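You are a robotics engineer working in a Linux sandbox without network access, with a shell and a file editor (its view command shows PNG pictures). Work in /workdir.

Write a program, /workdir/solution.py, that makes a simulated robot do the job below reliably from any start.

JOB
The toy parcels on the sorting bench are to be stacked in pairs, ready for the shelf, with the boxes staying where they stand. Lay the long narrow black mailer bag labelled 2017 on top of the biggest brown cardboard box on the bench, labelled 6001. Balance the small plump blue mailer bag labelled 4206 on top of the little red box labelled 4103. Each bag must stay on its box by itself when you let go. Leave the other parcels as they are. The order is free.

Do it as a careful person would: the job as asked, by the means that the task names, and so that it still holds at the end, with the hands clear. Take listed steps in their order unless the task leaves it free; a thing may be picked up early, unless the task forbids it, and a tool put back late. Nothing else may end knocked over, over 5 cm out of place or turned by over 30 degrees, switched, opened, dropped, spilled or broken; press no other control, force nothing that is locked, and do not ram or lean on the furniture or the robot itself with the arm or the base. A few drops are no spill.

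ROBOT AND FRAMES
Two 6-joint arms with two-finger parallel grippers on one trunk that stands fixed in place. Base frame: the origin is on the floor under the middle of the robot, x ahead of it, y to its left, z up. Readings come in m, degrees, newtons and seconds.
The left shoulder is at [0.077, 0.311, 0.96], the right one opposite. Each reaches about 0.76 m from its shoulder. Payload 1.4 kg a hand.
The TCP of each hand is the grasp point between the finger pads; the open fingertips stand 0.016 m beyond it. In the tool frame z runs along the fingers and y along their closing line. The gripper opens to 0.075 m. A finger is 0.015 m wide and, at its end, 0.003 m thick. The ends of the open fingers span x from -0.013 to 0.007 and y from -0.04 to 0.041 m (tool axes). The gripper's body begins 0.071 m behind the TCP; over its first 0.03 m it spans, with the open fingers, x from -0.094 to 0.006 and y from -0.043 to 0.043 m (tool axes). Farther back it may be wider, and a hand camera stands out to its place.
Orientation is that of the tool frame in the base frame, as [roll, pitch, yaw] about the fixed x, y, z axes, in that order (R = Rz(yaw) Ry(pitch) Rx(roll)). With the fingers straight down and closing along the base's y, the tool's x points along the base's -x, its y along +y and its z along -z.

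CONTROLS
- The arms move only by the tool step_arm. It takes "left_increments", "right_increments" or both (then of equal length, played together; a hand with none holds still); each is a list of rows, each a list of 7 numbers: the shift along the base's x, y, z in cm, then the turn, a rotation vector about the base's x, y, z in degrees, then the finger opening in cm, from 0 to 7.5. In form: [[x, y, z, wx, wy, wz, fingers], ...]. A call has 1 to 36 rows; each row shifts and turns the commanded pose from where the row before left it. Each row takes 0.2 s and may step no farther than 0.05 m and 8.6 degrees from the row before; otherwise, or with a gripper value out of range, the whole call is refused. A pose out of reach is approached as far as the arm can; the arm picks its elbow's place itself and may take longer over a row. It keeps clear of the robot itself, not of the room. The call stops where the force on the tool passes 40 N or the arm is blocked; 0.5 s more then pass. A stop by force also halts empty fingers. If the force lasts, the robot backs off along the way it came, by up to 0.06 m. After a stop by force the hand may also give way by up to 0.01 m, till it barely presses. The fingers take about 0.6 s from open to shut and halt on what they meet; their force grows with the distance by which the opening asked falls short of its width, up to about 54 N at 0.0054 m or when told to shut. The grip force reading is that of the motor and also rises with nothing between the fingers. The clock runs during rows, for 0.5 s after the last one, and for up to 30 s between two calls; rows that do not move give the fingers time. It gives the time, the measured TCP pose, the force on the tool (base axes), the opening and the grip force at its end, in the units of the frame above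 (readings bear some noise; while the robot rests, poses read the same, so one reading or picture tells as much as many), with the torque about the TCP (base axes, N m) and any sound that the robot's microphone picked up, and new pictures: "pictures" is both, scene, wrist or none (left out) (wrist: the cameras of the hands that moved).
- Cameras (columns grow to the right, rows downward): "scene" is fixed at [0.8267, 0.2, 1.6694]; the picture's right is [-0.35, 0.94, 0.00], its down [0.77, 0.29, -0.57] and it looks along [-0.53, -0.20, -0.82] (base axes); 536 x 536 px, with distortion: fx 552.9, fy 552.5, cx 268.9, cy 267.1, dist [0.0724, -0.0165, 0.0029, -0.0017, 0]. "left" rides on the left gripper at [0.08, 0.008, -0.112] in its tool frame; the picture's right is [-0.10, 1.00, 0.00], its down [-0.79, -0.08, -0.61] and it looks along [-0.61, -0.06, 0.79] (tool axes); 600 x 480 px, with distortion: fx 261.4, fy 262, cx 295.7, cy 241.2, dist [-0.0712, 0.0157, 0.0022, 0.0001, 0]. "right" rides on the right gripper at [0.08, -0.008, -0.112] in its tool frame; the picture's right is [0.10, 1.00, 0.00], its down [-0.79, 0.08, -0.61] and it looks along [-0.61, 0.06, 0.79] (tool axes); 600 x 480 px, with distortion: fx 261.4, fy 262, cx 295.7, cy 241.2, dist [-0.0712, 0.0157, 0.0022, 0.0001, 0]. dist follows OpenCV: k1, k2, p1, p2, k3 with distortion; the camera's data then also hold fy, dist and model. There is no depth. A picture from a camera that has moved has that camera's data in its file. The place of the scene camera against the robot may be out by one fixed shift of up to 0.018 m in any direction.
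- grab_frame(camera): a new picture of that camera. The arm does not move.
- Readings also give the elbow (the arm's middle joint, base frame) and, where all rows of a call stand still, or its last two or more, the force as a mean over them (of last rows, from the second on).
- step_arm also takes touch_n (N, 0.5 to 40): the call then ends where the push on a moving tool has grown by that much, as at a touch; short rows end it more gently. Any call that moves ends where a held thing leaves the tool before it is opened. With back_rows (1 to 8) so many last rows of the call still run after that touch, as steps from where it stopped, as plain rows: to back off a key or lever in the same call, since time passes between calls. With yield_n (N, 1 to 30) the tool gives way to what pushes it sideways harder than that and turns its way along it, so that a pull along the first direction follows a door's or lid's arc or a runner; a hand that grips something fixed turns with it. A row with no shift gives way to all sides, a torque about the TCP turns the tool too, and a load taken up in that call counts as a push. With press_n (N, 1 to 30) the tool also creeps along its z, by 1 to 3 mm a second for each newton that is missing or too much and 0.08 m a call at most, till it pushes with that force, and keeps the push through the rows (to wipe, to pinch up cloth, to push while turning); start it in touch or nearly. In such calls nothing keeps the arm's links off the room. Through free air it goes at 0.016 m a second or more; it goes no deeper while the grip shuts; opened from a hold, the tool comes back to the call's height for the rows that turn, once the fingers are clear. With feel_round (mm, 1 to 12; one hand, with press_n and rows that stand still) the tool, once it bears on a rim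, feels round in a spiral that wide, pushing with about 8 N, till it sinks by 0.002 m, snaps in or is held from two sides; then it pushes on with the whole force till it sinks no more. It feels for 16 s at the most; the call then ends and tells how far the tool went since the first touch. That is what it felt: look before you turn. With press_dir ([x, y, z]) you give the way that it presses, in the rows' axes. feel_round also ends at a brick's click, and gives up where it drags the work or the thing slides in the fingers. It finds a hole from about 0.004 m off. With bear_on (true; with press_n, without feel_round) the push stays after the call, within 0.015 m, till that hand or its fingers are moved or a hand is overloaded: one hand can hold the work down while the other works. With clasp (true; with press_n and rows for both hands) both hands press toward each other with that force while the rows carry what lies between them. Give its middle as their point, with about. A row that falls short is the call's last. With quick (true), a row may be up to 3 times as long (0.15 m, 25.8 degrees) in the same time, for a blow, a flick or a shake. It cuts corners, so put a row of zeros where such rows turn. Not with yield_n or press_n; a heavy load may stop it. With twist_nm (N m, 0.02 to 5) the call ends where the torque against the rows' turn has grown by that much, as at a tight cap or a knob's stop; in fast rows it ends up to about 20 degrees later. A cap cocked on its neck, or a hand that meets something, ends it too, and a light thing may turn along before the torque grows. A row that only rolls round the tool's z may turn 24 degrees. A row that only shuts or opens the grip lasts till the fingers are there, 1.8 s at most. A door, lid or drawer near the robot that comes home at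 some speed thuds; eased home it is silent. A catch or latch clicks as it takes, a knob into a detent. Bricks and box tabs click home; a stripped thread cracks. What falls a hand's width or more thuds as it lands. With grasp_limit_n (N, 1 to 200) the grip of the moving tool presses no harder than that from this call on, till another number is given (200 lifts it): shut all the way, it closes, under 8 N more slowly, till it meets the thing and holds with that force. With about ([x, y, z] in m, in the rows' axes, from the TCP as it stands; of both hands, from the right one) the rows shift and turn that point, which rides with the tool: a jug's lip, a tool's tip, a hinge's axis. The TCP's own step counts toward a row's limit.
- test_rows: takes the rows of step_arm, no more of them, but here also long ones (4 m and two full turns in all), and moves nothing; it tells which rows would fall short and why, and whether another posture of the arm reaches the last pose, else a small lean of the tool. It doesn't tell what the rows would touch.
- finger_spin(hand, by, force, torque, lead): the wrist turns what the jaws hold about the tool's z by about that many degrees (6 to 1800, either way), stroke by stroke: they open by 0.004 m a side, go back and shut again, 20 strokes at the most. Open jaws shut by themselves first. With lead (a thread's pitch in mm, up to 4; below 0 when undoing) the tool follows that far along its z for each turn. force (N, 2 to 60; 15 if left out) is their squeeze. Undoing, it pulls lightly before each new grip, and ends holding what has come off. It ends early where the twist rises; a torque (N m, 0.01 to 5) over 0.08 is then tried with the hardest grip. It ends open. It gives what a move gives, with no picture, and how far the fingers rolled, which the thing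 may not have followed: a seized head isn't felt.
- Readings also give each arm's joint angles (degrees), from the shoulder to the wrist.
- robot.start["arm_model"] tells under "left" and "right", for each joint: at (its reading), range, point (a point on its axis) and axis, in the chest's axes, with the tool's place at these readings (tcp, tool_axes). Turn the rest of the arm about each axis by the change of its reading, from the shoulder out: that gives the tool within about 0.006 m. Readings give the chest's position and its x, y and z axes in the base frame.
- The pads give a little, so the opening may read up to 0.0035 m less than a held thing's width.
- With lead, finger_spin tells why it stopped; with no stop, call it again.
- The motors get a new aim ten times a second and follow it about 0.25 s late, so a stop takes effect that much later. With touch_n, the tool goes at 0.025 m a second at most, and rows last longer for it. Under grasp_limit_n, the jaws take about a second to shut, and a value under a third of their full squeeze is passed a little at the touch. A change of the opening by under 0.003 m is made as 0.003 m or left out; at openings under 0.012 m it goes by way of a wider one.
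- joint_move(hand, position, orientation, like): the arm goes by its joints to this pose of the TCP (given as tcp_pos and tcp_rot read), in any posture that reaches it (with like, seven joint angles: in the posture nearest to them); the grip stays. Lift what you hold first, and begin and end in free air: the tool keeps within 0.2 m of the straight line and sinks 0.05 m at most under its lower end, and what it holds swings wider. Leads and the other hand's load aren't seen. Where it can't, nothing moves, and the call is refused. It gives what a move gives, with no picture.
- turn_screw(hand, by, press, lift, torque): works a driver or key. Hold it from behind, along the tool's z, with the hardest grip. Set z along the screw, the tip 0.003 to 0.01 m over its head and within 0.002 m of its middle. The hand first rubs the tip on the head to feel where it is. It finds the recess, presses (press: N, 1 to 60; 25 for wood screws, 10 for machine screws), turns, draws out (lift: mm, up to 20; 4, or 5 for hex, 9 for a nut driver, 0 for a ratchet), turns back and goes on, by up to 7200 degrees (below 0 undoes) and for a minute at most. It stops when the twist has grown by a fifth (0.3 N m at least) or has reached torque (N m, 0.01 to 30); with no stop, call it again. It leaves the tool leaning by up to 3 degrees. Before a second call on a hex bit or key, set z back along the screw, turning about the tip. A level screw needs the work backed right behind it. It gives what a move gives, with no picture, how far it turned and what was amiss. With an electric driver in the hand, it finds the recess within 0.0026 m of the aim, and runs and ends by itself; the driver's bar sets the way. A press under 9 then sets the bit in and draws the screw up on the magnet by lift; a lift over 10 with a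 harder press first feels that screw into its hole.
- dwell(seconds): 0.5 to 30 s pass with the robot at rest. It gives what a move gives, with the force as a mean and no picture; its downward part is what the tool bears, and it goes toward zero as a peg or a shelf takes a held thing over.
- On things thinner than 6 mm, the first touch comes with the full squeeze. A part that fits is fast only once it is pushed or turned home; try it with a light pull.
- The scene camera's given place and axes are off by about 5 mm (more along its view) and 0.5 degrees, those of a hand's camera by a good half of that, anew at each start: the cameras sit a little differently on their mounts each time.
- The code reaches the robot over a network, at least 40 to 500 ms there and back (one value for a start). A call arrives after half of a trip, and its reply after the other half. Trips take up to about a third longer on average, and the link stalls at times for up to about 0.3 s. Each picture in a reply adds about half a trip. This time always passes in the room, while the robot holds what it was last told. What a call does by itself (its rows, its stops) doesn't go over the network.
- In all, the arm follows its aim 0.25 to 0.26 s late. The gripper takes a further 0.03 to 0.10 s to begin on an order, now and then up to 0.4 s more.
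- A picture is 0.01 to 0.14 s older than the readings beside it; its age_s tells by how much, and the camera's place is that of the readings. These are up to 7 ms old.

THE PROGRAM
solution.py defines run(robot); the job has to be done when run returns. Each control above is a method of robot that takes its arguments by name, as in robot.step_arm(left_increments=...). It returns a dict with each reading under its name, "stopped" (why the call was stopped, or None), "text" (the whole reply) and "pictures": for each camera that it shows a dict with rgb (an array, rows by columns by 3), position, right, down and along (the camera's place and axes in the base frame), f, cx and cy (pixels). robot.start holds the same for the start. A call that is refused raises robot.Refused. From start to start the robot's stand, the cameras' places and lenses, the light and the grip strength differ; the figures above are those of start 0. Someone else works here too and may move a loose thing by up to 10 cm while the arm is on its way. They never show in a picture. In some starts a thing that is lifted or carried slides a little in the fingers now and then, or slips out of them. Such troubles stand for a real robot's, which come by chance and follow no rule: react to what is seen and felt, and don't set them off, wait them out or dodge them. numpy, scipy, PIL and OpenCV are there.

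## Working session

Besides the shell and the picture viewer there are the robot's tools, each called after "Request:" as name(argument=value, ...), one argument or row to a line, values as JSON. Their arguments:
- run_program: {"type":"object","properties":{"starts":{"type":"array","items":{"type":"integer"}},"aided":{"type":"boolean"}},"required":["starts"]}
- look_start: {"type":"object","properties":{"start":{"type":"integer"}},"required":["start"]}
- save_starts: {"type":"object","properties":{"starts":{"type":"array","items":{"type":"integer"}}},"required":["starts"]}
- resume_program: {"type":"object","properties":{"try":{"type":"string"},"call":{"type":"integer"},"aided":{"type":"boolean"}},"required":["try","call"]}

Start 0 reads:
clock: 0.0
left_tcp_pos: [0.2632, 0.4589, 1.0091]
left_tcp_rot: [179.3, -0.1, -179.8]
left_wrist_force: [-0.1, -0.3, 0.9]
left_ft_torque: [0.04, 0.0, 0.01]
left_opening: 0.075
left_finger_force: 0.0
left_joint angles: [-32.4, 4.8, 0.0, 93.0, 81.9, 90.7, -32.2]
left_elbow: [0.095, 0.3221, 1.2233]
right_tcp_pos: [0.2583, -0.0905, 1.0117]
right_tcp_rot: [179.8, 0.5, -180.0]
right_wrist_force: [-0.4, 0.0, -0.6]
right_ft_torque: [0.03, -0.01, 0.0]
right_opening: 0.075
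right_finger_force: 0.1
right_joint angles: [41.0, 10.5, 0.0, 85.7, 83.3, 90.2, 40.9]
right_elbow: [0.1119, -0.2548, 1.2199]
chest position: [-0.0002, -0.0, 0.96]
chest axes: [[1.0, 0.0, 0.0], [0.0, 1.0, 0.0], [0.0, 0.0, 1.0]]
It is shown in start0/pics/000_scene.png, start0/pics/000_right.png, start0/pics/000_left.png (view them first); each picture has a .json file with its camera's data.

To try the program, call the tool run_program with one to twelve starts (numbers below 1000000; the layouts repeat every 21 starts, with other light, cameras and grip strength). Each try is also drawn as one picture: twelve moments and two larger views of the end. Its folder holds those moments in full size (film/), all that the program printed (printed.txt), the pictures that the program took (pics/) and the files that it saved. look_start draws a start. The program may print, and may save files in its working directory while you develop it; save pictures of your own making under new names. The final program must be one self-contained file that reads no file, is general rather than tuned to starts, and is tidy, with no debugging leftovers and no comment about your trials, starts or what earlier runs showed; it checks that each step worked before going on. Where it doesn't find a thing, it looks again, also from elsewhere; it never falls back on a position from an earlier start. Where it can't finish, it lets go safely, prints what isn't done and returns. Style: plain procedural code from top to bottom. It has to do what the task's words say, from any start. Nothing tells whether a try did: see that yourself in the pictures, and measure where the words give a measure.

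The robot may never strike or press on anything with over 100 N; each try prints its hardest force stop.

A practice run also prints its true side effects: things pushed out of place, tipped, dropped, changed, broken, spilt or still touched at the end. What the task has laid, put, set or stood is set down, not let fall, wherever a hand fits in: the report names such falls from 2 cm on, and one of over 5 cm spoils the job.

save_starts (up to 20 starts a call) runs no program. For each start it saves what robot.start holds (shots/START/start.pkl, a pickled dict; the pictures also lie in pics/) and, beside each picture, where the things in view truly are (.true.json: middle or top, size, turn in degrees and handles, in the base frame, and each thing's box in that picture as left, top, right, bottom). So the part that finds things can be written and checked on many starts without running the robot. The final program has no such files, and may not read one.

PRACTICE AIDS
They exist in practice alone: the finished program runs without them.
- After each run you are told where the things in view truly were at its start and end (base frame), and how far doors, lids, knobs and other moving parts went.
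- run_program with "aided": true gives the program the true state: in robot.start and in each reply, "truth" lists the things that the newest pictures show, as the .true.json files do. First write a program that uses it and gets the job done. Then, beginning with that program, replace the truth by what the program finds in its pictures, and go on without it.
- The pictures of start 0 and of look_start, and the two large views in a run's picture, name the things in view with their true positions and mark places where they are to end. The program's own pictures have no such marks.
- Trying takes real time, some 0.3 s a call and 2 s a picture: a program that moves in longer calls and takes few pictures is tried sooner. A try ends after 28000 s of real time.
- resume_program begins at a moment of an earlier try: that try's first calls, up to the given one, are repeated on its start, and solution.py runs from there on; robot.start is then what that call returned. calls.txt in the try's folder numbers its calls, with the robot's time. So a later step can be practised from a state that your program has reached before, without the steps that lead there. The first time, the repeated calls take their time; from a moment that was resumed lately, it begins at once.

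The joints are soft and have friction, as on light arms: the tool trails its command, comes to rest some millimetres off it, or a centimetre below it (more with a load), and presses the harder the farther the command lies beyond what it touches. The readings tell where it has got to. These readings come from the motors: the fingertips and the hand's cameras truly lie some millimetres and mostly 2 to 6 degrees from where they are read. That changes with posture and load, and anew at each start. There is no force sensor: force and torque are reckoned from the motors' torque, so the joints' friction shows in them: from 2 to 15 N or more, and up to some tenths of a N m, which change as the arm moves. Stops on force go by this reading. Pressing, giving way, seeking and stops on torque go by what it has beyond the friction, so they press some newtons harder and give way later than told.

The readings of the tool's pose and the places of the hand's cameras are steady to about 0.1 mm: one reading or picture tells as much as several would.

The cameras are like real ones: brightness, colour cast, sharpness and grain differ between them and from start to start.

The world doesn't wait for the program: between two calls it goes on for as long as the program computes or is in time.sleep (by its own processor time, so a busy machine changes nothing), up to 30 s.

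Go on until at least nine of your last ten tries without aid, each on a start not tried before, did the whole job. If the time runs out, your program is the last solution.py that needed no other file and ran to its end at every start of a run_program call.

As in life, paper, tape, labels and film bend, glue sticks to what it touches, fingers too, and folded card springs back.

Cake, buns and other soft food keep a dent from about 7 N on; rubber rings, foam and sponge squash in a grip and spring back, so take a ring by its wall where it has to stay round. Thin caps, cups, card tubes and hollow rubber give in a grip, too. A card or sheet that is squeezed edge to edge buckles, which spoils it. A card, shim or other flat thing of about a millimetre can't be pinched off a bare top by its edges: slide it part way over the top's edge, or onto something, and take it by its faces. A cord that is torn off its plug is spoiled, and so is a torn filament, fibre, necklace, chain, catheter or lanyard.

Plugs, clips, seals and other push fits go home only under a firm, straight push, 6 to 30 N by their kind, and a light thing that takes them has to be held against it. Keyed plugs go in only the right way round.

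```bash
cd /workdir; ls -laR . | head -50; cat start0/pics/*.json; nproc; python3 -V; python3 -c "import cv2, scipy, numpy; print(cv2.__version__, scipy.__version__, numpy.__version__)"
```

```text
.:
total 16
drwxr-xr-x  4 agent agent 4096 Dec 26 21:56 .
drwxr-xr-x 22 root  root  4096 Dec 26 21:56 ..
drwxr-xr-x  2 agent agent 4096 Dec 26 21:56 pics
drwxr-xr-x  3 agent agent 4096 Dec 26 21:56 start0

./pics:
total 8
drwxr-xr-x 2 agent agent 4096 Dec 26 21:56 .
drwxr-xr-x 4 agent agent 4096 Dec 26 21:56 ..

./start0:
total 12
drwxr-xr-x 3 agent agent 4096 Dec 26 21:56 .
drwxr-xr-x 4 agent agent 4096 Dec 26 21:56 ..
drwxr-xr-x 2 agent agent 4096 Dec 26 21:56 pics

./start0/pics:
total 1096
drwxr-xr-x 2 agent agent   4096 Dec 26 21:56 .
drwxr-xr-x 3 agent agent   4096 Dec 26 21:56 ..
-rw-r--r-- 1 agent agent    275 Jan  1  1970 000_left.json
-rw-r--r-- 1 agent agent 360832 Jan  1  1970 000_left.png
-rw-r--r-- 1 agent agent    276 Jan  1  1970 000_right.json
-rw-r--r-- 1 agent agent 383681 Jan  1  1970 000_right.png
-rw-r--r-- 1 agent agent    270 Jan  1  1970 000_scene.json
-rw-r--r-- 1 agent agent 351896 Jan  1  1970 000_scene.png
{"position": [0.1828, 0.4656, 1.1208], "right": [0.0943, 0.9954, 0.0121], "down": [0.7888, -0.0822, 0.609], "along": [0.6073, -0.048, -0.7931], "f": 261.4, "cx": 295.7, "cy": 241.2, "fy": 262.0, "dist": [-0.0712, 0.0157, 0.0022, 0.0001, 0], "model": "radial", "age_s": 0.046}{"position": [0.1776, -0.0985, 1.1233], "right": [-0.0976, 0.9953, 0.0021], "down": [0.7823, 0.0754, 0.6183], "along": [0.6151, 0.062, -0.7859], "f": 261.4, "cx": 295.7, "cy": 241.2, "fy": 262.0, "dist": [-0.0712, 0.0157, 0.0022, 0.0001, 0], "model": "radial", "age_s": 0.027}{"position": [0.8267, 0.2, 1.6694], "right": [-0.3519, 0.936, 0.0], "down": [0.7702, 0.2896, -0.5683],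 "along": [-0.5319, -0.2, -0.8228], "f": 552.9, "cx": 268.9, "cy": 267.1, "fy": 552.5, "dist": [0.0724, -0.0165, 0.0029, -0.0017, 0], "model": "radial", "age_s": 0.101}2
Python 3.13.15
4.12.0 1.16.1 2.3.5
```

View /workdir/start0/pics/000_scene.png

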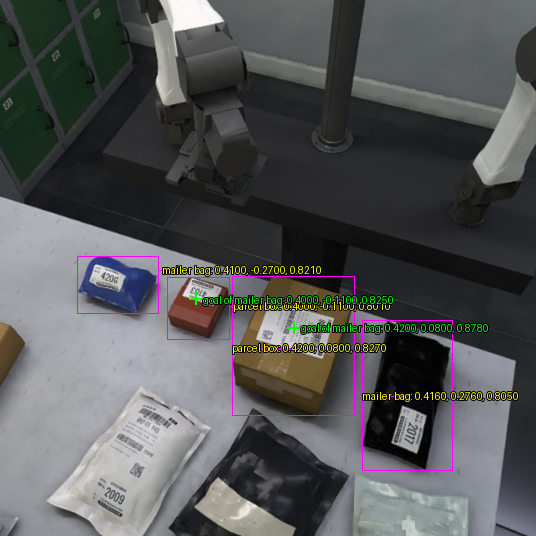

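View /workdir/start0/pics/000_right.png

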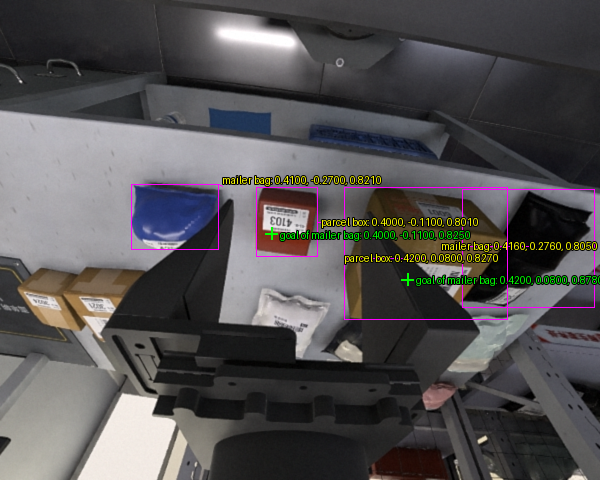

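View /workdir/start0/pics/000_left.png

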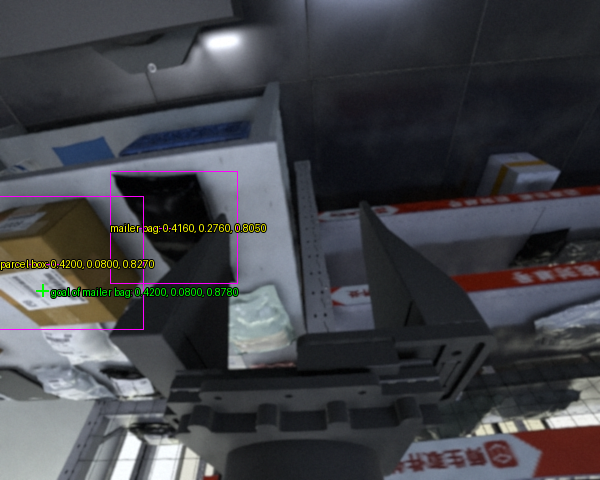

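Request:
save_starts(
  starts=[0,1,2,3,4,5,6,7,8,9,10,11,12,13,14,15,16,17,18,19],
)

```text
shots/0: start.pkl, pics/000_scene.true.json, pics/000_right.true.json, pics/000_left.true.json
shots/1: start.pkl, pics/000_scene.true.json, pics/000_right.true.json, pics/000_left.true.json
shots/2: start.pkl, pics/000_scene.true.json, pics/000_right.true.json, pics/000_left.true.json
shots/3: start.pkl, pics/000_scene.true.json, pics/000_right.true.json, pics/000_left.true.json
shots/4: start.pkl, pics/000_scene.true.json, pics/000_right.true.json, pics/000_left.true.json
shots/5: start.pkl, pics/000_scene.true.json, pics/000_right.true.json, pics/000_left.true.json
shots/6: start.pkl, pics/000_scene.true.json, pics/000_right.true.json, pics/000_left.true.json
shots/7: start.pkl, pics/000_scene.true.json, pics/000_right.true.json, pics/000_left.true.json
shots/8: start.pkl, pics/000_scene.true.json, pics/000_right.true.json, pics/000_left.true.json
shots/9: start.pkl, pics/000_scene.true.json, pics/000_right.true.json, pics/000_left.true.json
shots/10: start.pkl, pics/000_scene.true.json, pics/000_right.true.json, pics/000_left.true.json
shots/11: start.pkl, pics/000_scene.true.json, pics/000_right.true.json, pics/000_left.true.json
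shots/12: start.pkl, pics/000_scene.true.json, pics/000_right.true.json, pics/000_left.true.json
shots/13: start.pkl, pics/000_scene.true.json, pics/000_right.true.json, pics/000_left.true.json
shots/14: start.pkl, pics/000_scene.true.json, pics/000_right.true.json, pics/000_left.true.json
shots/15: start.pkl, pics/000_scene.true.json, pics/000_right.true.json, pics/000_left.true.json
shots/16: start.pkl, pics/000_scene.true.json, pics/000_right.true.json, pics/000_left.true.json
shots/17: start.pkl, pics/000_scene.true.json, pics/000_right.true.json, pics/000_left.true.json
shots/18: start.pkl, pics/000_scene.true.json, pics/000_right.true.json, pics/000_left.true.json
shots/19: start.pkl, pics/000_scene.true.json, pics/000_right.true.json, pics/000_left.true.json
```

```bash
cd /workdir; ls; ls shots | head -30; ls -R shots/0; cat shots/0/pics/*scene*.true.json
```

```text
pics
shots
start0
0
1
10
11
12
13
14
15
16
17
18
19
2
3
4
5
6
7
8
9
shots/0:
pics
start.pkl

shots/0/pics:
000_left.json
000_left.png
000_left.true.json
000_right.json
000_right.png
000_right.true.json
000_scene.json
000_scene.png
000_scene.true.json
{"time_s": 0.0, "things": [{"name": "mailer bag", "centre": [0.416, 0.276, 0.805], "size": [0.235, 0.117, 0.05], "yaw": 0.0, "tilt": 0, "foot_top_z": [0.78, 0.83], "box": [362, 320, 452, 470]}, {"name": "parcel box", "centre": [0.42, 0.08, 0.827], "size": [0.149, 0.18, 0.095], "yaw": -90.0, "tilt": 0, "foot_top_z": [0.78, 0.875], "box": [232, 276, 354, 415]}, {"name": "mailer bag", "centre": [0.41, -0.27, 0.821], "size": [0.12, 0.085, 0.081], "yaw": -90.0, "tilt": 0, "foot_top_z": [0.78, 0.861], "box": [77, 256, 158, 313]}, {"name": "parcel box", "centre": [0.4, -0.11, 0.801], "size": [0.08, 0.09, 0.042], "yaw": -90.0, "tilt": 0, "foot_top_z": [0.78, 0.822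], "box": [167, 277, 229, 339]}]}
```

```bash
cd /workdir; python3 -c "
import json,pickle
for s in range(20):
    t=json.load(open(f'shots/{s}/pics/000_scene.true.json'))
    d=pickle.load(open(f'shots/{s}/start.pkl','rb'))
    print(s, d['left_tcp_pos'], d['right_tcp_pos'], d['chest position'] if 'chest position' in d else '')
    for th in t['things']: print('   ',th)
print(d.keys())
for k,v in d.items():
    if k!='pictures': print(k, v)
for k,v in d['pictures'].items():
    print(k,{a:(b if a!='rgb' else b.shape) for a,b in v.items()})
"
python3 -c "
import cv2,numpy as np
ims=[cv2.imread(f'/workdir/shots/{s}/pics/000_scene.png') for s in range(20)]
print([i.shape for i in ims])
for k in range(0,20,6):
    g=ims[k:k+6]
    g=[cv2.resize(i,(536,536)) for i in g]
    while len(g)<6: g.append(g[0]*0)
    cv2.imwrite(f'/workdir/pics/m{k}.png',np.vstack([np.hstack(g[:3]),np.hstack(g[3:])]))
"
```

```text
0 [0.2632, 0.4589, 1.0091] [0.2583, -0.0905, 1.0117] [-0.0002, -0.0, 0.96]
    {'name': 'mailer bag', 'centre': [0.416, 0.276, 0.805], 'size': [0.235, 0.117, 0.05], 'yaw': 0.0, 'tilt': 0, 'foot_top_z': [0.78, 0.83], 'box': [362, 320, 452, 470]}
    {'name': 'parcel box', 'centre': [0.42, 0.08, 0.827], 'size': [0.149, 0.18, 0.095], 'yaw': -90.0, 'tilt': 0, 'foot_top_z': [0.78, 0.875], 'box': [232, 276, 354, 415]}
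    {'name': 'mailer bag', 'centre': [0.41, -0.27, 0.821], 'size': [0.12, 0.085, 0.081], 'yaw': -90.0, 'tilt': 0, 'foot_top_z': [0.78, 0.861], 'box': [77, 256, 158, 313]}
    {'name': 'parcel box', 'centre': [0.4, -0.11, 0.801], 'size': [0.08, 0.09, 0.042], 'yaw': -90.0, 'tilt': 0, 'foot_top_z': [0.78, 0.822], 'box': [167, 277, 229, 339]}
1 [0.2784, 0.4397, 1.0084] [0.2918, -0.1632, 1.011] [0.0001, 0.0001, 0.96]
    {'name': 'mailer bag', 'centre': [0.516, 0.226, 0.805], 'size': [0.235, 0.117, 0.05], 'yaw': 0.0, 'tilt': 0, 'foot_top_z': [0.78, 0.83], 'box': [153, 395, 287, 482]}
    {'name': 'parcel box', 'centre': [0.52, 0.03, 0.827], 'size': [0.149, 0.18, 0.095], 'yaw': -90.0, 'tilt': 0, 'foot_top_z': [0.78, 0.875], 'box': [149, 281, 259, 387]}
    {'name': 'mailer bag', 'centre': [0.51, -0.32, 0.821], 'size': [0.12, 0.085, 0.081], 'yaw': -90.0, 'tilt': 0, 'foot_top_z': [0.78, 0.861], 'box': [166, 176, 211, 230]}
    {'name': 'parcel box', 'centre': [0.5, -0.16, 0.801], 'size': [0.08, 0.09, 0.042], 'yaw': -90.0, 'tilt': 0, 'foot_top_z': [0.78, 0.822], 'box': [178, 238, 227, 285]}
2 [0.2802, 0.4375, 1.0085] [0.2908, -0.1639, 1.011] [-0.0001, 0.0002, 0.9599]
    {'name': 'mailer bag', 'centre': [0.466, 0.226, 0.805], 'size': [0.235, 0.117, 0.05], 'yaw': 0.0, 'tilt': 0, 'foot_top_z': [0.78, 0.83], 'box': [386, 308, 453, 446]}
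    {'name': 'parcel box', 'centre': [0.47, 0.03, 0.827], 'size': [0.149, 0.18, 0.095], 'yaw': -90.0, 'tilt': 0, 'foot_top_z': [0.78, 0.875], 'box': [250, 282, 356, 412]}
    {'name': 'mailer bag', 'centre': [0.46, -0.32, 0.821], 'size': [0.12, 0.085, 0.081], 'yaw': -90.0, 'tilt': 0, 'foot_top_z': [0.78, 0.861], 'box': [72, 288, 152, 341]}
    {'name': 'parcel box', 'centre': [0.45, -0.16, 0.801], 'size': [0.08, 0.09, 0.042], 'yaw': -90.0, 'tilt': 0, 'foot_top_z': [0.78, 0.822], 'box': [171, 296, 228, 355]}
3 [0.2663, 0.4611, 1.0112] [0.3006, -0.1528, 1.0146] [-0.0, -0.0001, 0.96]
    {'name': 'mailer bag', 'centre': [0.416, 0.276, 0.805], 'size': [0.235, 0.117, 0.05], 'yaw': 0.0, 'tilt': 0, 'foot_top_z': [0.78, 0.83], 'box': [310, 169, 437, 239]}
    {'name': 'parcel box', 'centre': [0.42, 0.08, 0.827], 'size': [0.149, 0.18, 0.095], 'yaw': -90.0, 'tilt': 0, 'foot_top_z': [0.78, 0.875], 'box': [286, 210, 406, 330]}
    {'name': 'mailer bag', 'centre': [0.41, -0.27, 0.821], 'size': [0.12, 0.085, 0.081], 'yaw': -90.0, 'tilt': 0, 'foot_top_z': [0.78, 0.861], 'box': [221, 398, 299, 483]}
    {'name': 'parcel box', 'centre': [0.4, -0.11, 0.801], 'size': [0.08, 0.09, 0.042], 'yaw': -90.0, 'tilt': 0, 'foot_top_z': [0.78, 0.822], 'box': [262, 324, 325, 388]}
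    {'name': 'mailer bag', 'centre': [0.682, -0.089, 0.807], 'size': [0.174, 0.23, 0.053], 'yaw': -90.0, 'tilt': 0, 'foot_top_z': [0.78, 0.833], 'box': [376, 350, 528, 479]}
4 [0.2791, 0.4404, 1.0093] [0.296, -0.1522, 1.0114] [0.0001, -0.0001, 0.9602]
    {'name': 'mailer bag', 'centre': [0.516, 0.226, 0.805], 'size': [0.235, 0.117, 0.05], 'yaw': 0.0, 'tilt': 0, 'foot_top_z': [0.78, 0.83], 'box': [98, 416, 304, 511]}
    {'name': 'parcel box', 'centre': [0.52, 0.03, 0.827], 'size': [0.149, 0.18, 0.095], 'yaw': -90.0, 'tilt': 0, 'foot_top_z': [0.78, 0.875], 'box': [130, 265, 276, 392]}
    {'name': 'mailer bag', 'centre': [0.51, -0.32, 0.821], 'size': [0.12, 0.085, 0.081], 'yaw': -90.0, 'tilt': 0, 'foot_top_z': [0.78, 0.861], 'box': [194, 170, 243, 232]}
    {'name': 'parcel box', 'centre': [0.5, -0.16, 0.801], 'size': [0.08, 0.09, 0.042], 'yaw': -90.0, 'tilt': 0, 'foot_top_z': [0.78, 0.822], 'box': [195, 235, 252, 266]}
5 [0.2809, 0.4379, 1.0082] [0.3226, -0.2267, 1.0113] [-0.0001, -0.0001, 0.96]
    {'name': 'mailer bag', 'centre': [0.466, 0.226, 0.805], 'size': [0.235, 0.117, 0.05], 'yaw': 0.0, 'tilt': 0, 'foot_top_z': [0.78, 0.83], 'box': [376, 249, 523, 341]}
    {'name': 'parcel box', 'centre': [0.47, 0.03, 0.827], 'size': [0.149, 0.18, 0.095], 'yaw': -90.0, 'tilt': 0, 'foot_top_z': [0.78, 0.875], 'box': [278, 252, 441, 401]}
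    {'name': 'mailer bag', 'centre': [0.46, -0.32, 0.821], 'size': [0.12, 0.085, 0.081], 'yaw': -90.0, 'tilt': 0, 'foot_top_z': [0.78, 0.861], 'box': [72, 390, 195, 490]}
    {'name': 'parcel box', 'centre': [0.45, -0.16, 0.801], 'size': [0.08, 0.09, 0.042], 'yaw': -90.0, 'tilt': 0, 'foot_top_z': [0.78, 0.822], 'box': [199, 340, 282, 423]}
6 [0.2596, 0.0874, 1.0112] [0.2539, -0.102, 1.0109] [-0.0002, -0.0001, 0.9603]
    {'name': 'mailer bag', 'centre': [0.416, 0.276, 0.805], 'size': [0.235, 0.117, 0.05], 'yaw': 0.0, 'tilt': 0, 'foot_top_z': [0.78, 0.83], 'box': [381, 304, 453, 437]}
    {'name': 'parcel box', 'centre': [0.42, 0.08, 0.827], 'size': [0.149, 0.18, 0.095], 'yaw': -90.0, 'tilt': 0, 'foot_top_z': [0.78, 0.875], 'box': [245, 273, 352, 403]}
    {'name': 'mailer bag', 'centre': [0.41, -0.27, 0.821], 'size': [0.12, 0.085, 0.081], 'yaw': -90.0, 'tilt': 0, 'foot_top_z': [0.78, 0.861], 'box': [65, 279, 148, 332]}
    {'name': 'parcel box', 'centre': [0.4, -0.11, 0.801], 'size': [0.08, 0.09, 0.042], 'yaw': -90.0, 'tilt': 0, 'foot_top_z': [0.78, 0.822], 'box': [165, 289, 224, 348]}
7 [0.2793, 0.439, 1.0102] [0.2827, -0.1761, 1.0109] [-0.0, 0.0, 0.9599]
    {'name': 'mailer bag', 'centre': [0.516, 0.226, 0.805], 'size': [0.235, 0.117, 0.05], 'yaw': 0.0, 'tilt': 0, 'foot_top_z': [0.78, 0.83], 'box': [362, 240, 507, 339]}
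    {'name': 'parcel box', 'centre': [0.52, 0.03, 0.827], 'size': [0.149, 0.18, 0.095], 'yaw': -90.0, 'tilt': 0, 'foot_top_z': [0.78, 0.875], 'box': [276, 250, 429, 400]}
    {'name': 'mailer bag', 'centre': [0.51, -0.32, 0.821], 'size': [0.12, 0.085, 0.081], 'yaw': -90.0, 'tilt': 0, 'foot_top_z': [0.78, 0.861], 'box': [84, 392, 196, 488]}
    {'name': 'parcel box', 'centre': [0.5, -0.16, 0.801], 'size': [0.08, 0.09, 0.042], 'yaw': -90.0, 'tilt': 0, 'foot_top_z': [0.78, 0.822], 'box': [200, 338, 278, 419]}
8 [0.281, 0.4374, 1.0085] [0.2842, -0.1736, 1.0112] [0.0001, 0.0002, 0.96]
    {'name': 'mailer bag', 'centre': [0.466, 0.226, 0.805], 'size': [0.235, 0.117, 0.05], 'yaw': 0.0, 'tilt': 0, 'foot_top_z': [0.78, 0.83], 'box': [144, 413, 347, 540]}
    {'name': 'parcel box', 'centre': [0.47, 0.03, 0.827], 'size': [0.149, 0.18, 0.095], 'yaw': -90.0, 'tilt': 0, 'foot_top_z': [0.78, 0.875], 'box': [87, 282, 262, 452]}
    {'name': 'mailer bag', 'centre': [0.46, -0.32, 0.821], 'size': [0.12, 0.085, 0.081], 'yaw': -90.0, 'tilt': 0, 'foot_top_z': [0.78, 0.861], 'box': [61, 188, 135, 257]}
    {'name': 'parcel box', 'centre': [0.45, -0.16, 0.801], 'size': [0.08, 0.09, 0.042], 'yaw': -90.0, 'tilt': 0, 'foot_top_z': [0.78, 0.822], 'box': [102, 250, 177, 314]}
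9 [0.2584, 0.0833, 1.0118] [0.2544, -0.1001, 1.0113] [-0.0001, 0.0001, 0.96]
    {'name': 'mailer bag', 'centre': [0.416, 0.276, 0.805], 'size': [0.235, 0.117, 0.05], 'yaw': 0.0, 'tilt': 0, 'foot_top_z': [0.78, 0.83], 'box': [97, 426, 286, 540]}
    {'name': 'parcel box', 'centre': [0.42, 0.08, 0.827], 'size': [0.149, 0.18, 0.095], 'yaw': -90.0, 'tilt': 0, 'foot_top_z': [0.78, 0.875], 'box': [104, 280, 246, 419]}
    {'name': 'mailer bag', 'centre': [0.41, -0.27, 0.821], 'size': [0.12, 0.085, 0.081], 'yaw': -90.0, 'tilt': 0, 'foot_top_z': [0.78, 0.861], 'box': [140, 175, 190, 235]}
    {'name': 'parcel box', 'centre': [0.4, -0.11, 0.801], 'size': [0.08, 0.09, 0.042], 'yaw': -90.0, 'tilt': 0, 'foot_top_z': [0.78, 0.822], 'box': [149, 240, 207, 289]}
10 [0.278, 0.4397, 1.0087] [0.2794, -0.182, 1.0109] [0.0001, 0.0001, 0.9601]
    {'name': 'mailer bag', 'centre': [0.516, 0.226, 0.805], 'size': [0.235, 0.117, 0.05], 'yaw': 0.0, 'tilt': 0, 'foot_top_z': [0.78, 0.83], 'box': [40, 354, 221, 490]}
    {'name': 'parcel box', 'centre': [0.52, 0.03, 0.827], 'size': [0.149, 0.18, 0.095], 'yaw': -90.0, 'tilt': 0, 'foot_top_z': [0.78, 0.875], 'box': [136, 236, 293, 392]}
    {'name': 'mailer bag', 'centre': [0.51, -0.32, 0.821], 'size': [0.12, 0.085, 0.081], 'yaw': -90.0, 'tilt': 0, 'foot_top_z': [0.78, 0.861], 'box': [310, 161, 381, 228]}
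    {'name': 'parcel box', 'centre': [0.5, -0.16, 0.801], 'size': [0.08, 0.09, 0.042], 'yaw': -90.0, 'tilt': 0, 'foot_top_z': [0.78, 0.822], 'box': [266, 220, 335, 288]}
11 [0.2798, 0.4371, 1.0083] [0.2911, -0.1605, 1.0104] [-0.0, 0.0001, 0.9599]
    {'name': 'mailer bag', 'centre': [0.466, 0.226, 0.805], 'size': [0.235, 0.117, 0.05], 'yaw': 0.0, 'tilt': 0, 'foot_top_z': [0.78, 0.83], 'box': [356, 225, 500, 320]}
    {'name': 'parcel box', 'centre': [0.47, 0.03, 0.827], 'size': [0.149, 0.18, 0.095], 'yaw': -90.0, 'tilt': 0, 'foot_top_z': [0.78, 0.875], 'box': [279, 242, 432, 391]}
    {'name': 'mailer bag', 'centre': [0.46, -0.32, 0.821], 'size': [0.12, 0.085, 0.081], 'yaw': -90.0, 'tilt': 0, 'foot_top_z': [0.78, 0.861], 'box': [107, 403, 219, 504]}
    {'name': 'parcel box', 'centre': [0.45, -0.16, 0.801], 'size': [0.08, 0.09, 0.042], 'yaw': -90.0, 'tilt': 0, 'foot_top_z': [0.78, 0.822], 'box': [212, 340, 291, 422]}
12 [0.2783, 0.4393, 1.0099] [0.2856, -0.1671, 1.0109] [-0.0001, -0.0003, 0.9602]
    {'name': 'mailer bag', 'centre': [0.516, 0.226, 0.805], 'size': [0.235, 0.117, 0.05], 'yaw': 0.0, 'tilt': 0, 'foot_top_z': [0.78, 0.83], 'box': [26, 371, 210, 512]}
    {'name': 'parcel box', 'centre': [0.52, 0.03, 0.827], 'size': [0.149, 0.18, 0.095], 'yaw': -90.0, 'tilt': 0, 'foot_top_z': [0.78, 0.875], 'box': [118, 248, 274, 402]}
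    {'name': 'mailer bag', 'centre': [0.51, -0.32, 0.821], 'size': [0.12, 0.085, 0.081], 'yaw': -90.0, 'tilt': 0, 'foot_top_z': [0.78, 0.861], 'box': [285, 166, 347, 232]}
    {'name': 'parcel box', 'centre': [0.5, -0.16, 0.801], 'size': [0.08, 0.09, 0.042], 'yaw': -90.0, 'tilt': 0, 'foot_top_z': [0.78, 0.822], 'box': [244, 228, 312, 293]}
13 [0.281, 0.436, 1.0104] [0.2858, -0.1707, 1.0115] [0.0, -0.0001, 0.9602]
    {'name': 'mailer bag', 'centre': [0.466, 0.226, 0.805], 'size': [0.235, 0.117, 0.05], 'yaw': 0.0, 'tilt': 0, 'foot_top_z': [0.78, 0.83], 'box': [369, 262, 515, 359]}
    {'name': 'parcel box', 'centre': [0.47, 0.03, 0.827], 'size': [0.149, 0.18, 0.095], 'yaw': -90.0, 'tilt': 0, 'foot_top_z': [0.78, 0.875], 'box': [271, 264, 427, 413]}
    {'name': 'mailer bag', 'centre': [0.46, -0.32, 0.821], 'size': [0.12, 0.085, 0.081], 'yaw': -90.0, 'tilt': 0, 'foot_top_z': [0.78, 0.861], 'box': [62, 393, 176, 486]}
    {'name': 'parcel box', 'centre': [0.45, -0.16, 0.801], 'size': [0.08, 0.09, 0.042], 'yaw': -90.0, 'tilt': 0, 'foot_top_z': [0.78, 0.822], 'box': [187, 347, 267, 427]}
14 [0.2769, 0.4385, 1.0093] [0.2915, -0.1592, 1.0111] [-0.0001, 0.0, 0.96]
    {'name': 'mailer bag', 'centre': [0.516, 0.226, 0.805], 'size': [0.235, 0.117, 0.05], 'yaw': 0.0, 'tilt': 0, 'foot_top_z': [0.78, 0.83], 'box': [295, 208, 415, 249]}
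    {'name': 'parcel box', 'centre': [0.52, 0.03, 0.827], 'size': [0.149, 0.18, 0.095], 'yaw': -90.0, 'tilt': 0, 'foot_top_z': [0.78, 0.875], 'box': [301, 227, 419, 330]}
    {'name': 'mailer bag', 'centre': [0.51, -0.32, 0.821], 'size': [0.12, 0.085, 0.081], 'yaw': -90.0, 'tilt': 0, 'foot_top_z': [0.78, 0.861], 'box': [307, 410, 383, 514]}
    {'name': 'parcel box', 'centre': [0.5, -0.16, 0.801], 'size': [0.08, 0.09, 0.042], 'yaw': -90.0, 'tilt': 0, 'foot_top_z': [0.78, 0.822], 'box': [309, 335, 374, 399]}
15 [0.2805, 0.4377, 1.0081] [0.2836, -0.175, 1.0114] [0.0001, -0.0001, 0.96]
    {'name': 'mailer bag', 'centre': [0.466, 0.226, 0.805], 'size': [0.235, 0.117, 0.05], 'yaw': 0.0, 'tilt': 0, 'foot_top_z': [0.78, 0.83], 'box': [126, 427, 309, 538]}
    {'name': 'parcel box', 'centre': [0.47, 0.03, 0.827], 'size': [0.149, 0.18, 0.095], 'yaw': -90.0, 'tilt': 0, 'foot_top_z': [0.78, 0.875], 'box': [99, 288, 251, 438]}
    {'name': 'mailer bag', 'centre': [0.46, -0.32, 0.821], 'size': [0.12, 0.085, 0.081], 'yaw': -90.0, 'tilt': 0, 'foot_top_z': [0.78, 0.861], 'box': [101, 168, 163, 234]}
    {'name': 'parcel box', 'centre': [0.45, -0.16, 0.801], 'size': [0.08, 0.09, 0.042], 'yaw': -90.0, 'tilt': 0, 'foot_top_z': [0.78, 0.822], 'box': [127, 239, 194, 302]}
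16 [0.2807, 0.4376, 1.0079] [0.3031, -0.1471, 1.0148] [-0.0001, -0.0001, 0.96]
    {'name': 'mailer bag', 'centre': [0.466, 0.226, 0.805], 'size': [0.235, 0.117, 0.05], 'yaw': 0.0, 'tilt': 0, 'foot_top_z': [0.78, 0.83], 'box': [133, 416, 340, 540]}
    {'name': 'parcel box', 'centre': [0.47, 0.03, 0.827], 'size': [0.149, 0.18, 0.095], 'yaw': -90.0, 'tilt': 0, 'foot_top_z': [0.78, 0.875], 'box': [87, 277, 261, 445]}
    {'name': 'mailer bag', 'centre': [0.46, -0.32, 0.821], 'size': [0.12, 0.085, 0.081], 'yaw': -90.0, 'tilt': 0, 'foot_top_z': [0.78, 0.861], 'box': [73, 172, 145, 242]}
    {'name': 'parcel box', 'centre': [0.45, -0.16, 0.801], 'size': [0.08, 0.09, 0.042], 'yaw': -90.0, 'tilt': 0, 'foot_top_z': [0.78, 0.822], 'box': [108, 240, 183, 304]}
17 [0.2806, 0.4379, 1.0091] [0.285, -0.1748, 1.0112] [-0.0002, 0.0, 0.9601]
    {'name': 'mailer bag', 'centre': [0.466, 0.226, 0.805], 'size': [0.235, 0.117, 0.05], 'yaw': 0.0, 'tilt': 0, 'foot_top_z': [0.78, 0.83], 'box': [334, 218, 462, 302]}
    {'name': 'parcel box', 'centre': [0.47, 0.03, 0.827], 'size': [0.149, 0.18, 0.095], 'yaw': -90.0, 'tilt': 0, 'foot_top_z': [0.78, 0.875], 'box': [274, 240, 404, 368]}
    {'name': 'mailer bag', 'centre': [0.46, -0.32, 0.821], 'size': [0.12, 0.085, 0.081], 'yaw': -90.0, 'tilt': 0, 'foot_top_z': [0.78, 0.861], 'box': [148, 388, 238, 469]}
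    {'name': 'parcel box', 'centre': [0.45, -0.16, 0.801], 'size': [0.08, 0.09, 0.042], 'yaw': -90.0, 'tilt': 0, 'foot_top_z': [0.78, 0.822], 'box': [224, 332, 291, 399]}
18 [0.2807, 0.4377, 1.0078] [0.2984, -0.1463, 1.0106] [-0.0, 0.0001, 0.9599]
    {'name': 'mailer bag', 'centre': [0.466, 0.226, 0.805], 'size': [0.235, 0.117, 0.05], 'yaw': 0.0, 'tilt': 0, 'foot_top_z': [0.78, 0.83], 'box': [230, 196, 343, 243]}
    {'name': 'parcel box', 'centre': [0.47, 0.03, 0.827], 'size': [0.149, 0.18, 0.095], 'yaw': -90.0, 'tilt': 0, 'foot_top_z': [0.78, 0.875], 'box': [246, 213, 380, 322]}
    {'name': 'mailer bag', 'centre': [0.46, -0.32, 0.821], 'size': [0.12, 0.085, 0.081], 'yaw': -90.0, 'tilt': 0, 'foot_top_z': [0.78, 0.861], 'box': [311, 411, 413, 519]}
    {'name': 'parcel box', 'centre': [0.45, -0.16, 0.801], 'size': [0.08, 0.09, 0.042], 'yaw': -90.0, 'tilt': 0, 'foot_top_z': [0.78, 0.822], 'box': [282, 332, 360, 400]}
19 [0.2797, 0.4373, 1.0094] [0.2982, -0.1476, 1.0115] [-0.0001, -0.0, 0.96]
    {'name': 'mailer bag', 'centre': [0.466, 0.226, 0.805], 'size': [0.235, 0.117, 0.05], 'yaw': 0.0, 'tilt': 0, 'foot_top_z': [0.78, 0.83], 'box': [358, 235, 496, 343]}
    {'name': 'parcel box', 'centre': [0.47, 0.03, 0.827], 'size': [0.149, 0.18, 0.095], 'yaw': -90.0, 'tilt': 0, 'foot_top_z': [0.78, 0.875], 'box': [270, 248, 412, 396]}
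    {'name': 'mailer bag', 'centre': [0.46, -0.32, 0.821], 'size': [0.12, 0.085, 0.081], 'yaw': -90.0, 'tilt': 0, 'foot_top_z': [0.78, 0.861], 'box': [84, 380, 183, 466]}
    {'name': 'parcel box', 'centre': [0.45, -0.16, 0.801], 'size': [0.08, 0.09, 0.042], 'yaw': -90.0, 'tilt': 0, 'foot_top_z': [0.78, 0.822], 'box': [192, 330, 263, 407]}
dict_keys(['stopped', 'text', 'clock', 'left_tcp_pos', 'left_tcp_rot', 'left_wrist_force', 'left_ft_torque', 'left_opening', 'left_finger_force', 'left_joint angles', 'left_elbow', 'right_tcp_pos', 'right_tcp_rot', 'right_wrist_force', 'right_ft_torque', 'right_opening', 'right_finger_force', 'right_joint angles', 'right_elbow', 'chest position', 'chest axes', 'pictures', 'arm_model'])
stopped None
text clock: 0.0
left_tcp_pos: [0.2797, 0.4373, 1.0094]
left_tcp_rot: [179.2, -0.1, -179.7]
left_wrist_force: [-0.6, 1.0, 0.8]
left_ft_torque: [0.0, 0.01, 0.01]
left_opening: 0.075
left_finger_force: 0.0
left_joint angles: [-27.1, 5.5, 0.0, 92.1, 82.1, 90.7, -26.9]
left_elbow: [0.1008, 0.3212, 1.2229]
right_tcp_pos: [0.2982, -0.1476, 1.0115]
right_tcp_rot: [179.3, 0.1, -179.8]
right_wrist_force: [-0.4, 0.7, -0.2]
right_ft_torque: [0.01, 0.04, 0.01]
right_opening: 0.075
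right_finger_force: 0.0
right_joint angles: [28.1, 10.7, 0.0, 85.7, 83.2, 89.5, 27.9]
right_elbow: [0.1211, -0.2669, 1.2191]
chest position: [-0.0001, -0.0, 0.96]
chest axes: [[1.0, -0.0002, 0.0], [0.0002, 1.0, 0.0], [0.0, 0.0, 1.0]]
clock 0.0
left_tcp_pos [0.2797, 0.4373, 1.0094]
left_tcp_rot [179.2, -0.1, -179.7]
left_wrist_force [-0.6, 1.0, 0.8]
left_ft_torque [0.0, 0.01, 0.01]
left_opening 0.075
left_finger_force 0.0
left_joint angles [-27.1, 5.5, 0.0, 92.1, 82.1, 90.7, -26.9]
left_elbow [0.1008, 0.3212, 1.2229]
right_tcp_pos [0.2982, -0.1476, 1.0115]
right_tcp_rot [179.3, 0.1, -179.8]
right_wrist_force [-0.4, 0.7, -0.2]
right_ft_torque [0.01, 0.04, 0.01]
right_opening 0.075
right_finger_force 0.0
right_joint angles [28.1, 10.7, 0.0, 85.7, 83.2, 89.5, 27.9]
right_elbow [0.1211, -0.2669, 1.2191]
chest position [-0.0001, -0.0, 0.96]
chest axes [[1.0, -0.0002, 0.0], [0.0002, 1.0, 0.0], [0.0, 0.0, 1.0]]
arm_model {'left': {'at': [-27.14, 5.54, 0.0, 92.11, 82.12, 90.73, -26.87], 'range': [[-148.0, 173.0], [-88.0, 118.0], [0.0, 0.0], [2.0, 175.0], [-88.0, 88.0], [2.0, 178.0], [-118.0, 118.0]], 'point': [[0.06, 0.3, -0.0409], [0.0778, 0.3091, 0.0], [0.0778, 0.3091, 0.0], [0.1005, 0.3207, 0.2628], [0.3237, 0.4351, 0.2896], [0.3591, 0.4533, 0.2158], [0.3239, 0.4358, 0.1803]], 'axis': [[0.0, 0.0, -1.0], [-0.4562, 0.8899, 0.0], [0.0, 0.0, 0.0], [-0.4562, 0.8899, 0.0], [-0.4562, 0.8899, 0.0], [0.8899, 0.4562, 0.0041], [0.0021, -0.0132, 0.9999]], 'slides': [False, False, False, False, False, False, False], 'tcp': [0.2796, 0.4373, 0.0494], 'tool_axes': [[-1.0, -0.0047, 0.0021], [-0.0047, 0.9999, 0.0133], [-0.0021, 0.0132, -0.9999]]}, 'right': {'at': [28.11, 10.69, 0.0, 85.69, 83.22, 89.45, 27.93], 'range': [[-148.0, 173.0], [-88.0, 118.0], [0.0, 0.0], [2.0, 175.0], [-88.0, 88.0],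 [2.0, 178.0], [-118.0, 118.0]], 'point': [[0.06, -0.3, -0.0409], [0.0776, -0.2906, 0.0], [0.0776, -0.2906, 0.0], [0.1208, -0.2675, 0.2594], [0.3415, -0.1496, 0.2918], [0.3768, -0.1308, 0.2181], [0.342, -0.149, 0.1825]], 'axis': [[0.0, 0.0, 1.0], [-0.4712, 0.882, 0.0], [0.0, 0.0, 0.0], [-0.4712, 0.882, 0.0], [-0.4712, 0.882, 0.0], [-0.882, -0.4712, -0.007], [0.0017, 0.0117, -0.9999]], 'slides': [False, False, False, False, False, False, False], 'tcp': [0.2982, -0.1476, 0.0515], 'tool_axes': [[-1.0, -0.0033, -0.0017], [-0.0033, 0.9999, 0.0117], [0.0017, 0.0117, -0.9999]]}}
scene {'position': array([ 0.8752, -0.3364,  1.5973]), 'right': array([0.4979, 0.8672, 0.    ]), 'down': array([ 0.658 , -0.3778, -0.6514]), 'along': array([-0.5649,  0.3244, -0.7587]), 'f': 574.7, 'cx': 268.9, 'cy': 267.1, 'fy': 574.3, 'dist': array([ 0.0724, -0.0165,  0.0029, -0.0017,  0.    ]), 'model': 'radial', 'age_s': 0.133, 'rgb': (536, 536, 3)}
right {'position': array([ 0.2182, -0.1568,  1.1233]), 'right': array([-0.1008,  0.9949,  0.0118]), 'down': array([0.7868, 0.0725, 0.6129]), 'along': array([ 0.6089,  0.0711, -0.7901]), 'f': 261.4, 'cx': 295.7, 'cy': 241.2, 'fy': 262.0, 'dist': array([-0.0712,  0.0157,  0.0022,  0.0001,  0.    ]), 'model': 'radial', 'age_s': 0.131, 'rgb': (480, 600, 3)}
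left {'position': array([0.1993, 0.4434, 1.1212]), 'right': array([0.0926, 0.9956, 0.0129]), 'down': array([ 0.7896, -0.0813,  0.6083]), 'along': array([ 0.6067, -0.0461, -0.7936]), 'f': 261.4, 'cx': 295.7, 'cy': 241.2, 'fy': 262.0, 'dist': array([-0.0712,  0.0157,  0.0022,  0.0001,  0.    ]), 'model': 'radial', 'age_s': 0.126, 'rgb': (480, 600, 3)}
[(536, 536, 3), (536, 536, 3), (536, 536, 3), (536, 536, 3), (536, 536, 3), (536, 536, 3), (536, 536, 3), (536, 536, 3), (536, 536, 3), (536, 536, 3), (536, 536, 3), (536, 536, 3), (536, 536, 3), (536, 536, 3), (536, 536, 3), (536, 536, 3), (536, 536, 3), (536, 536, 3), (536, 536, 3), (536, 536, 3)]
```

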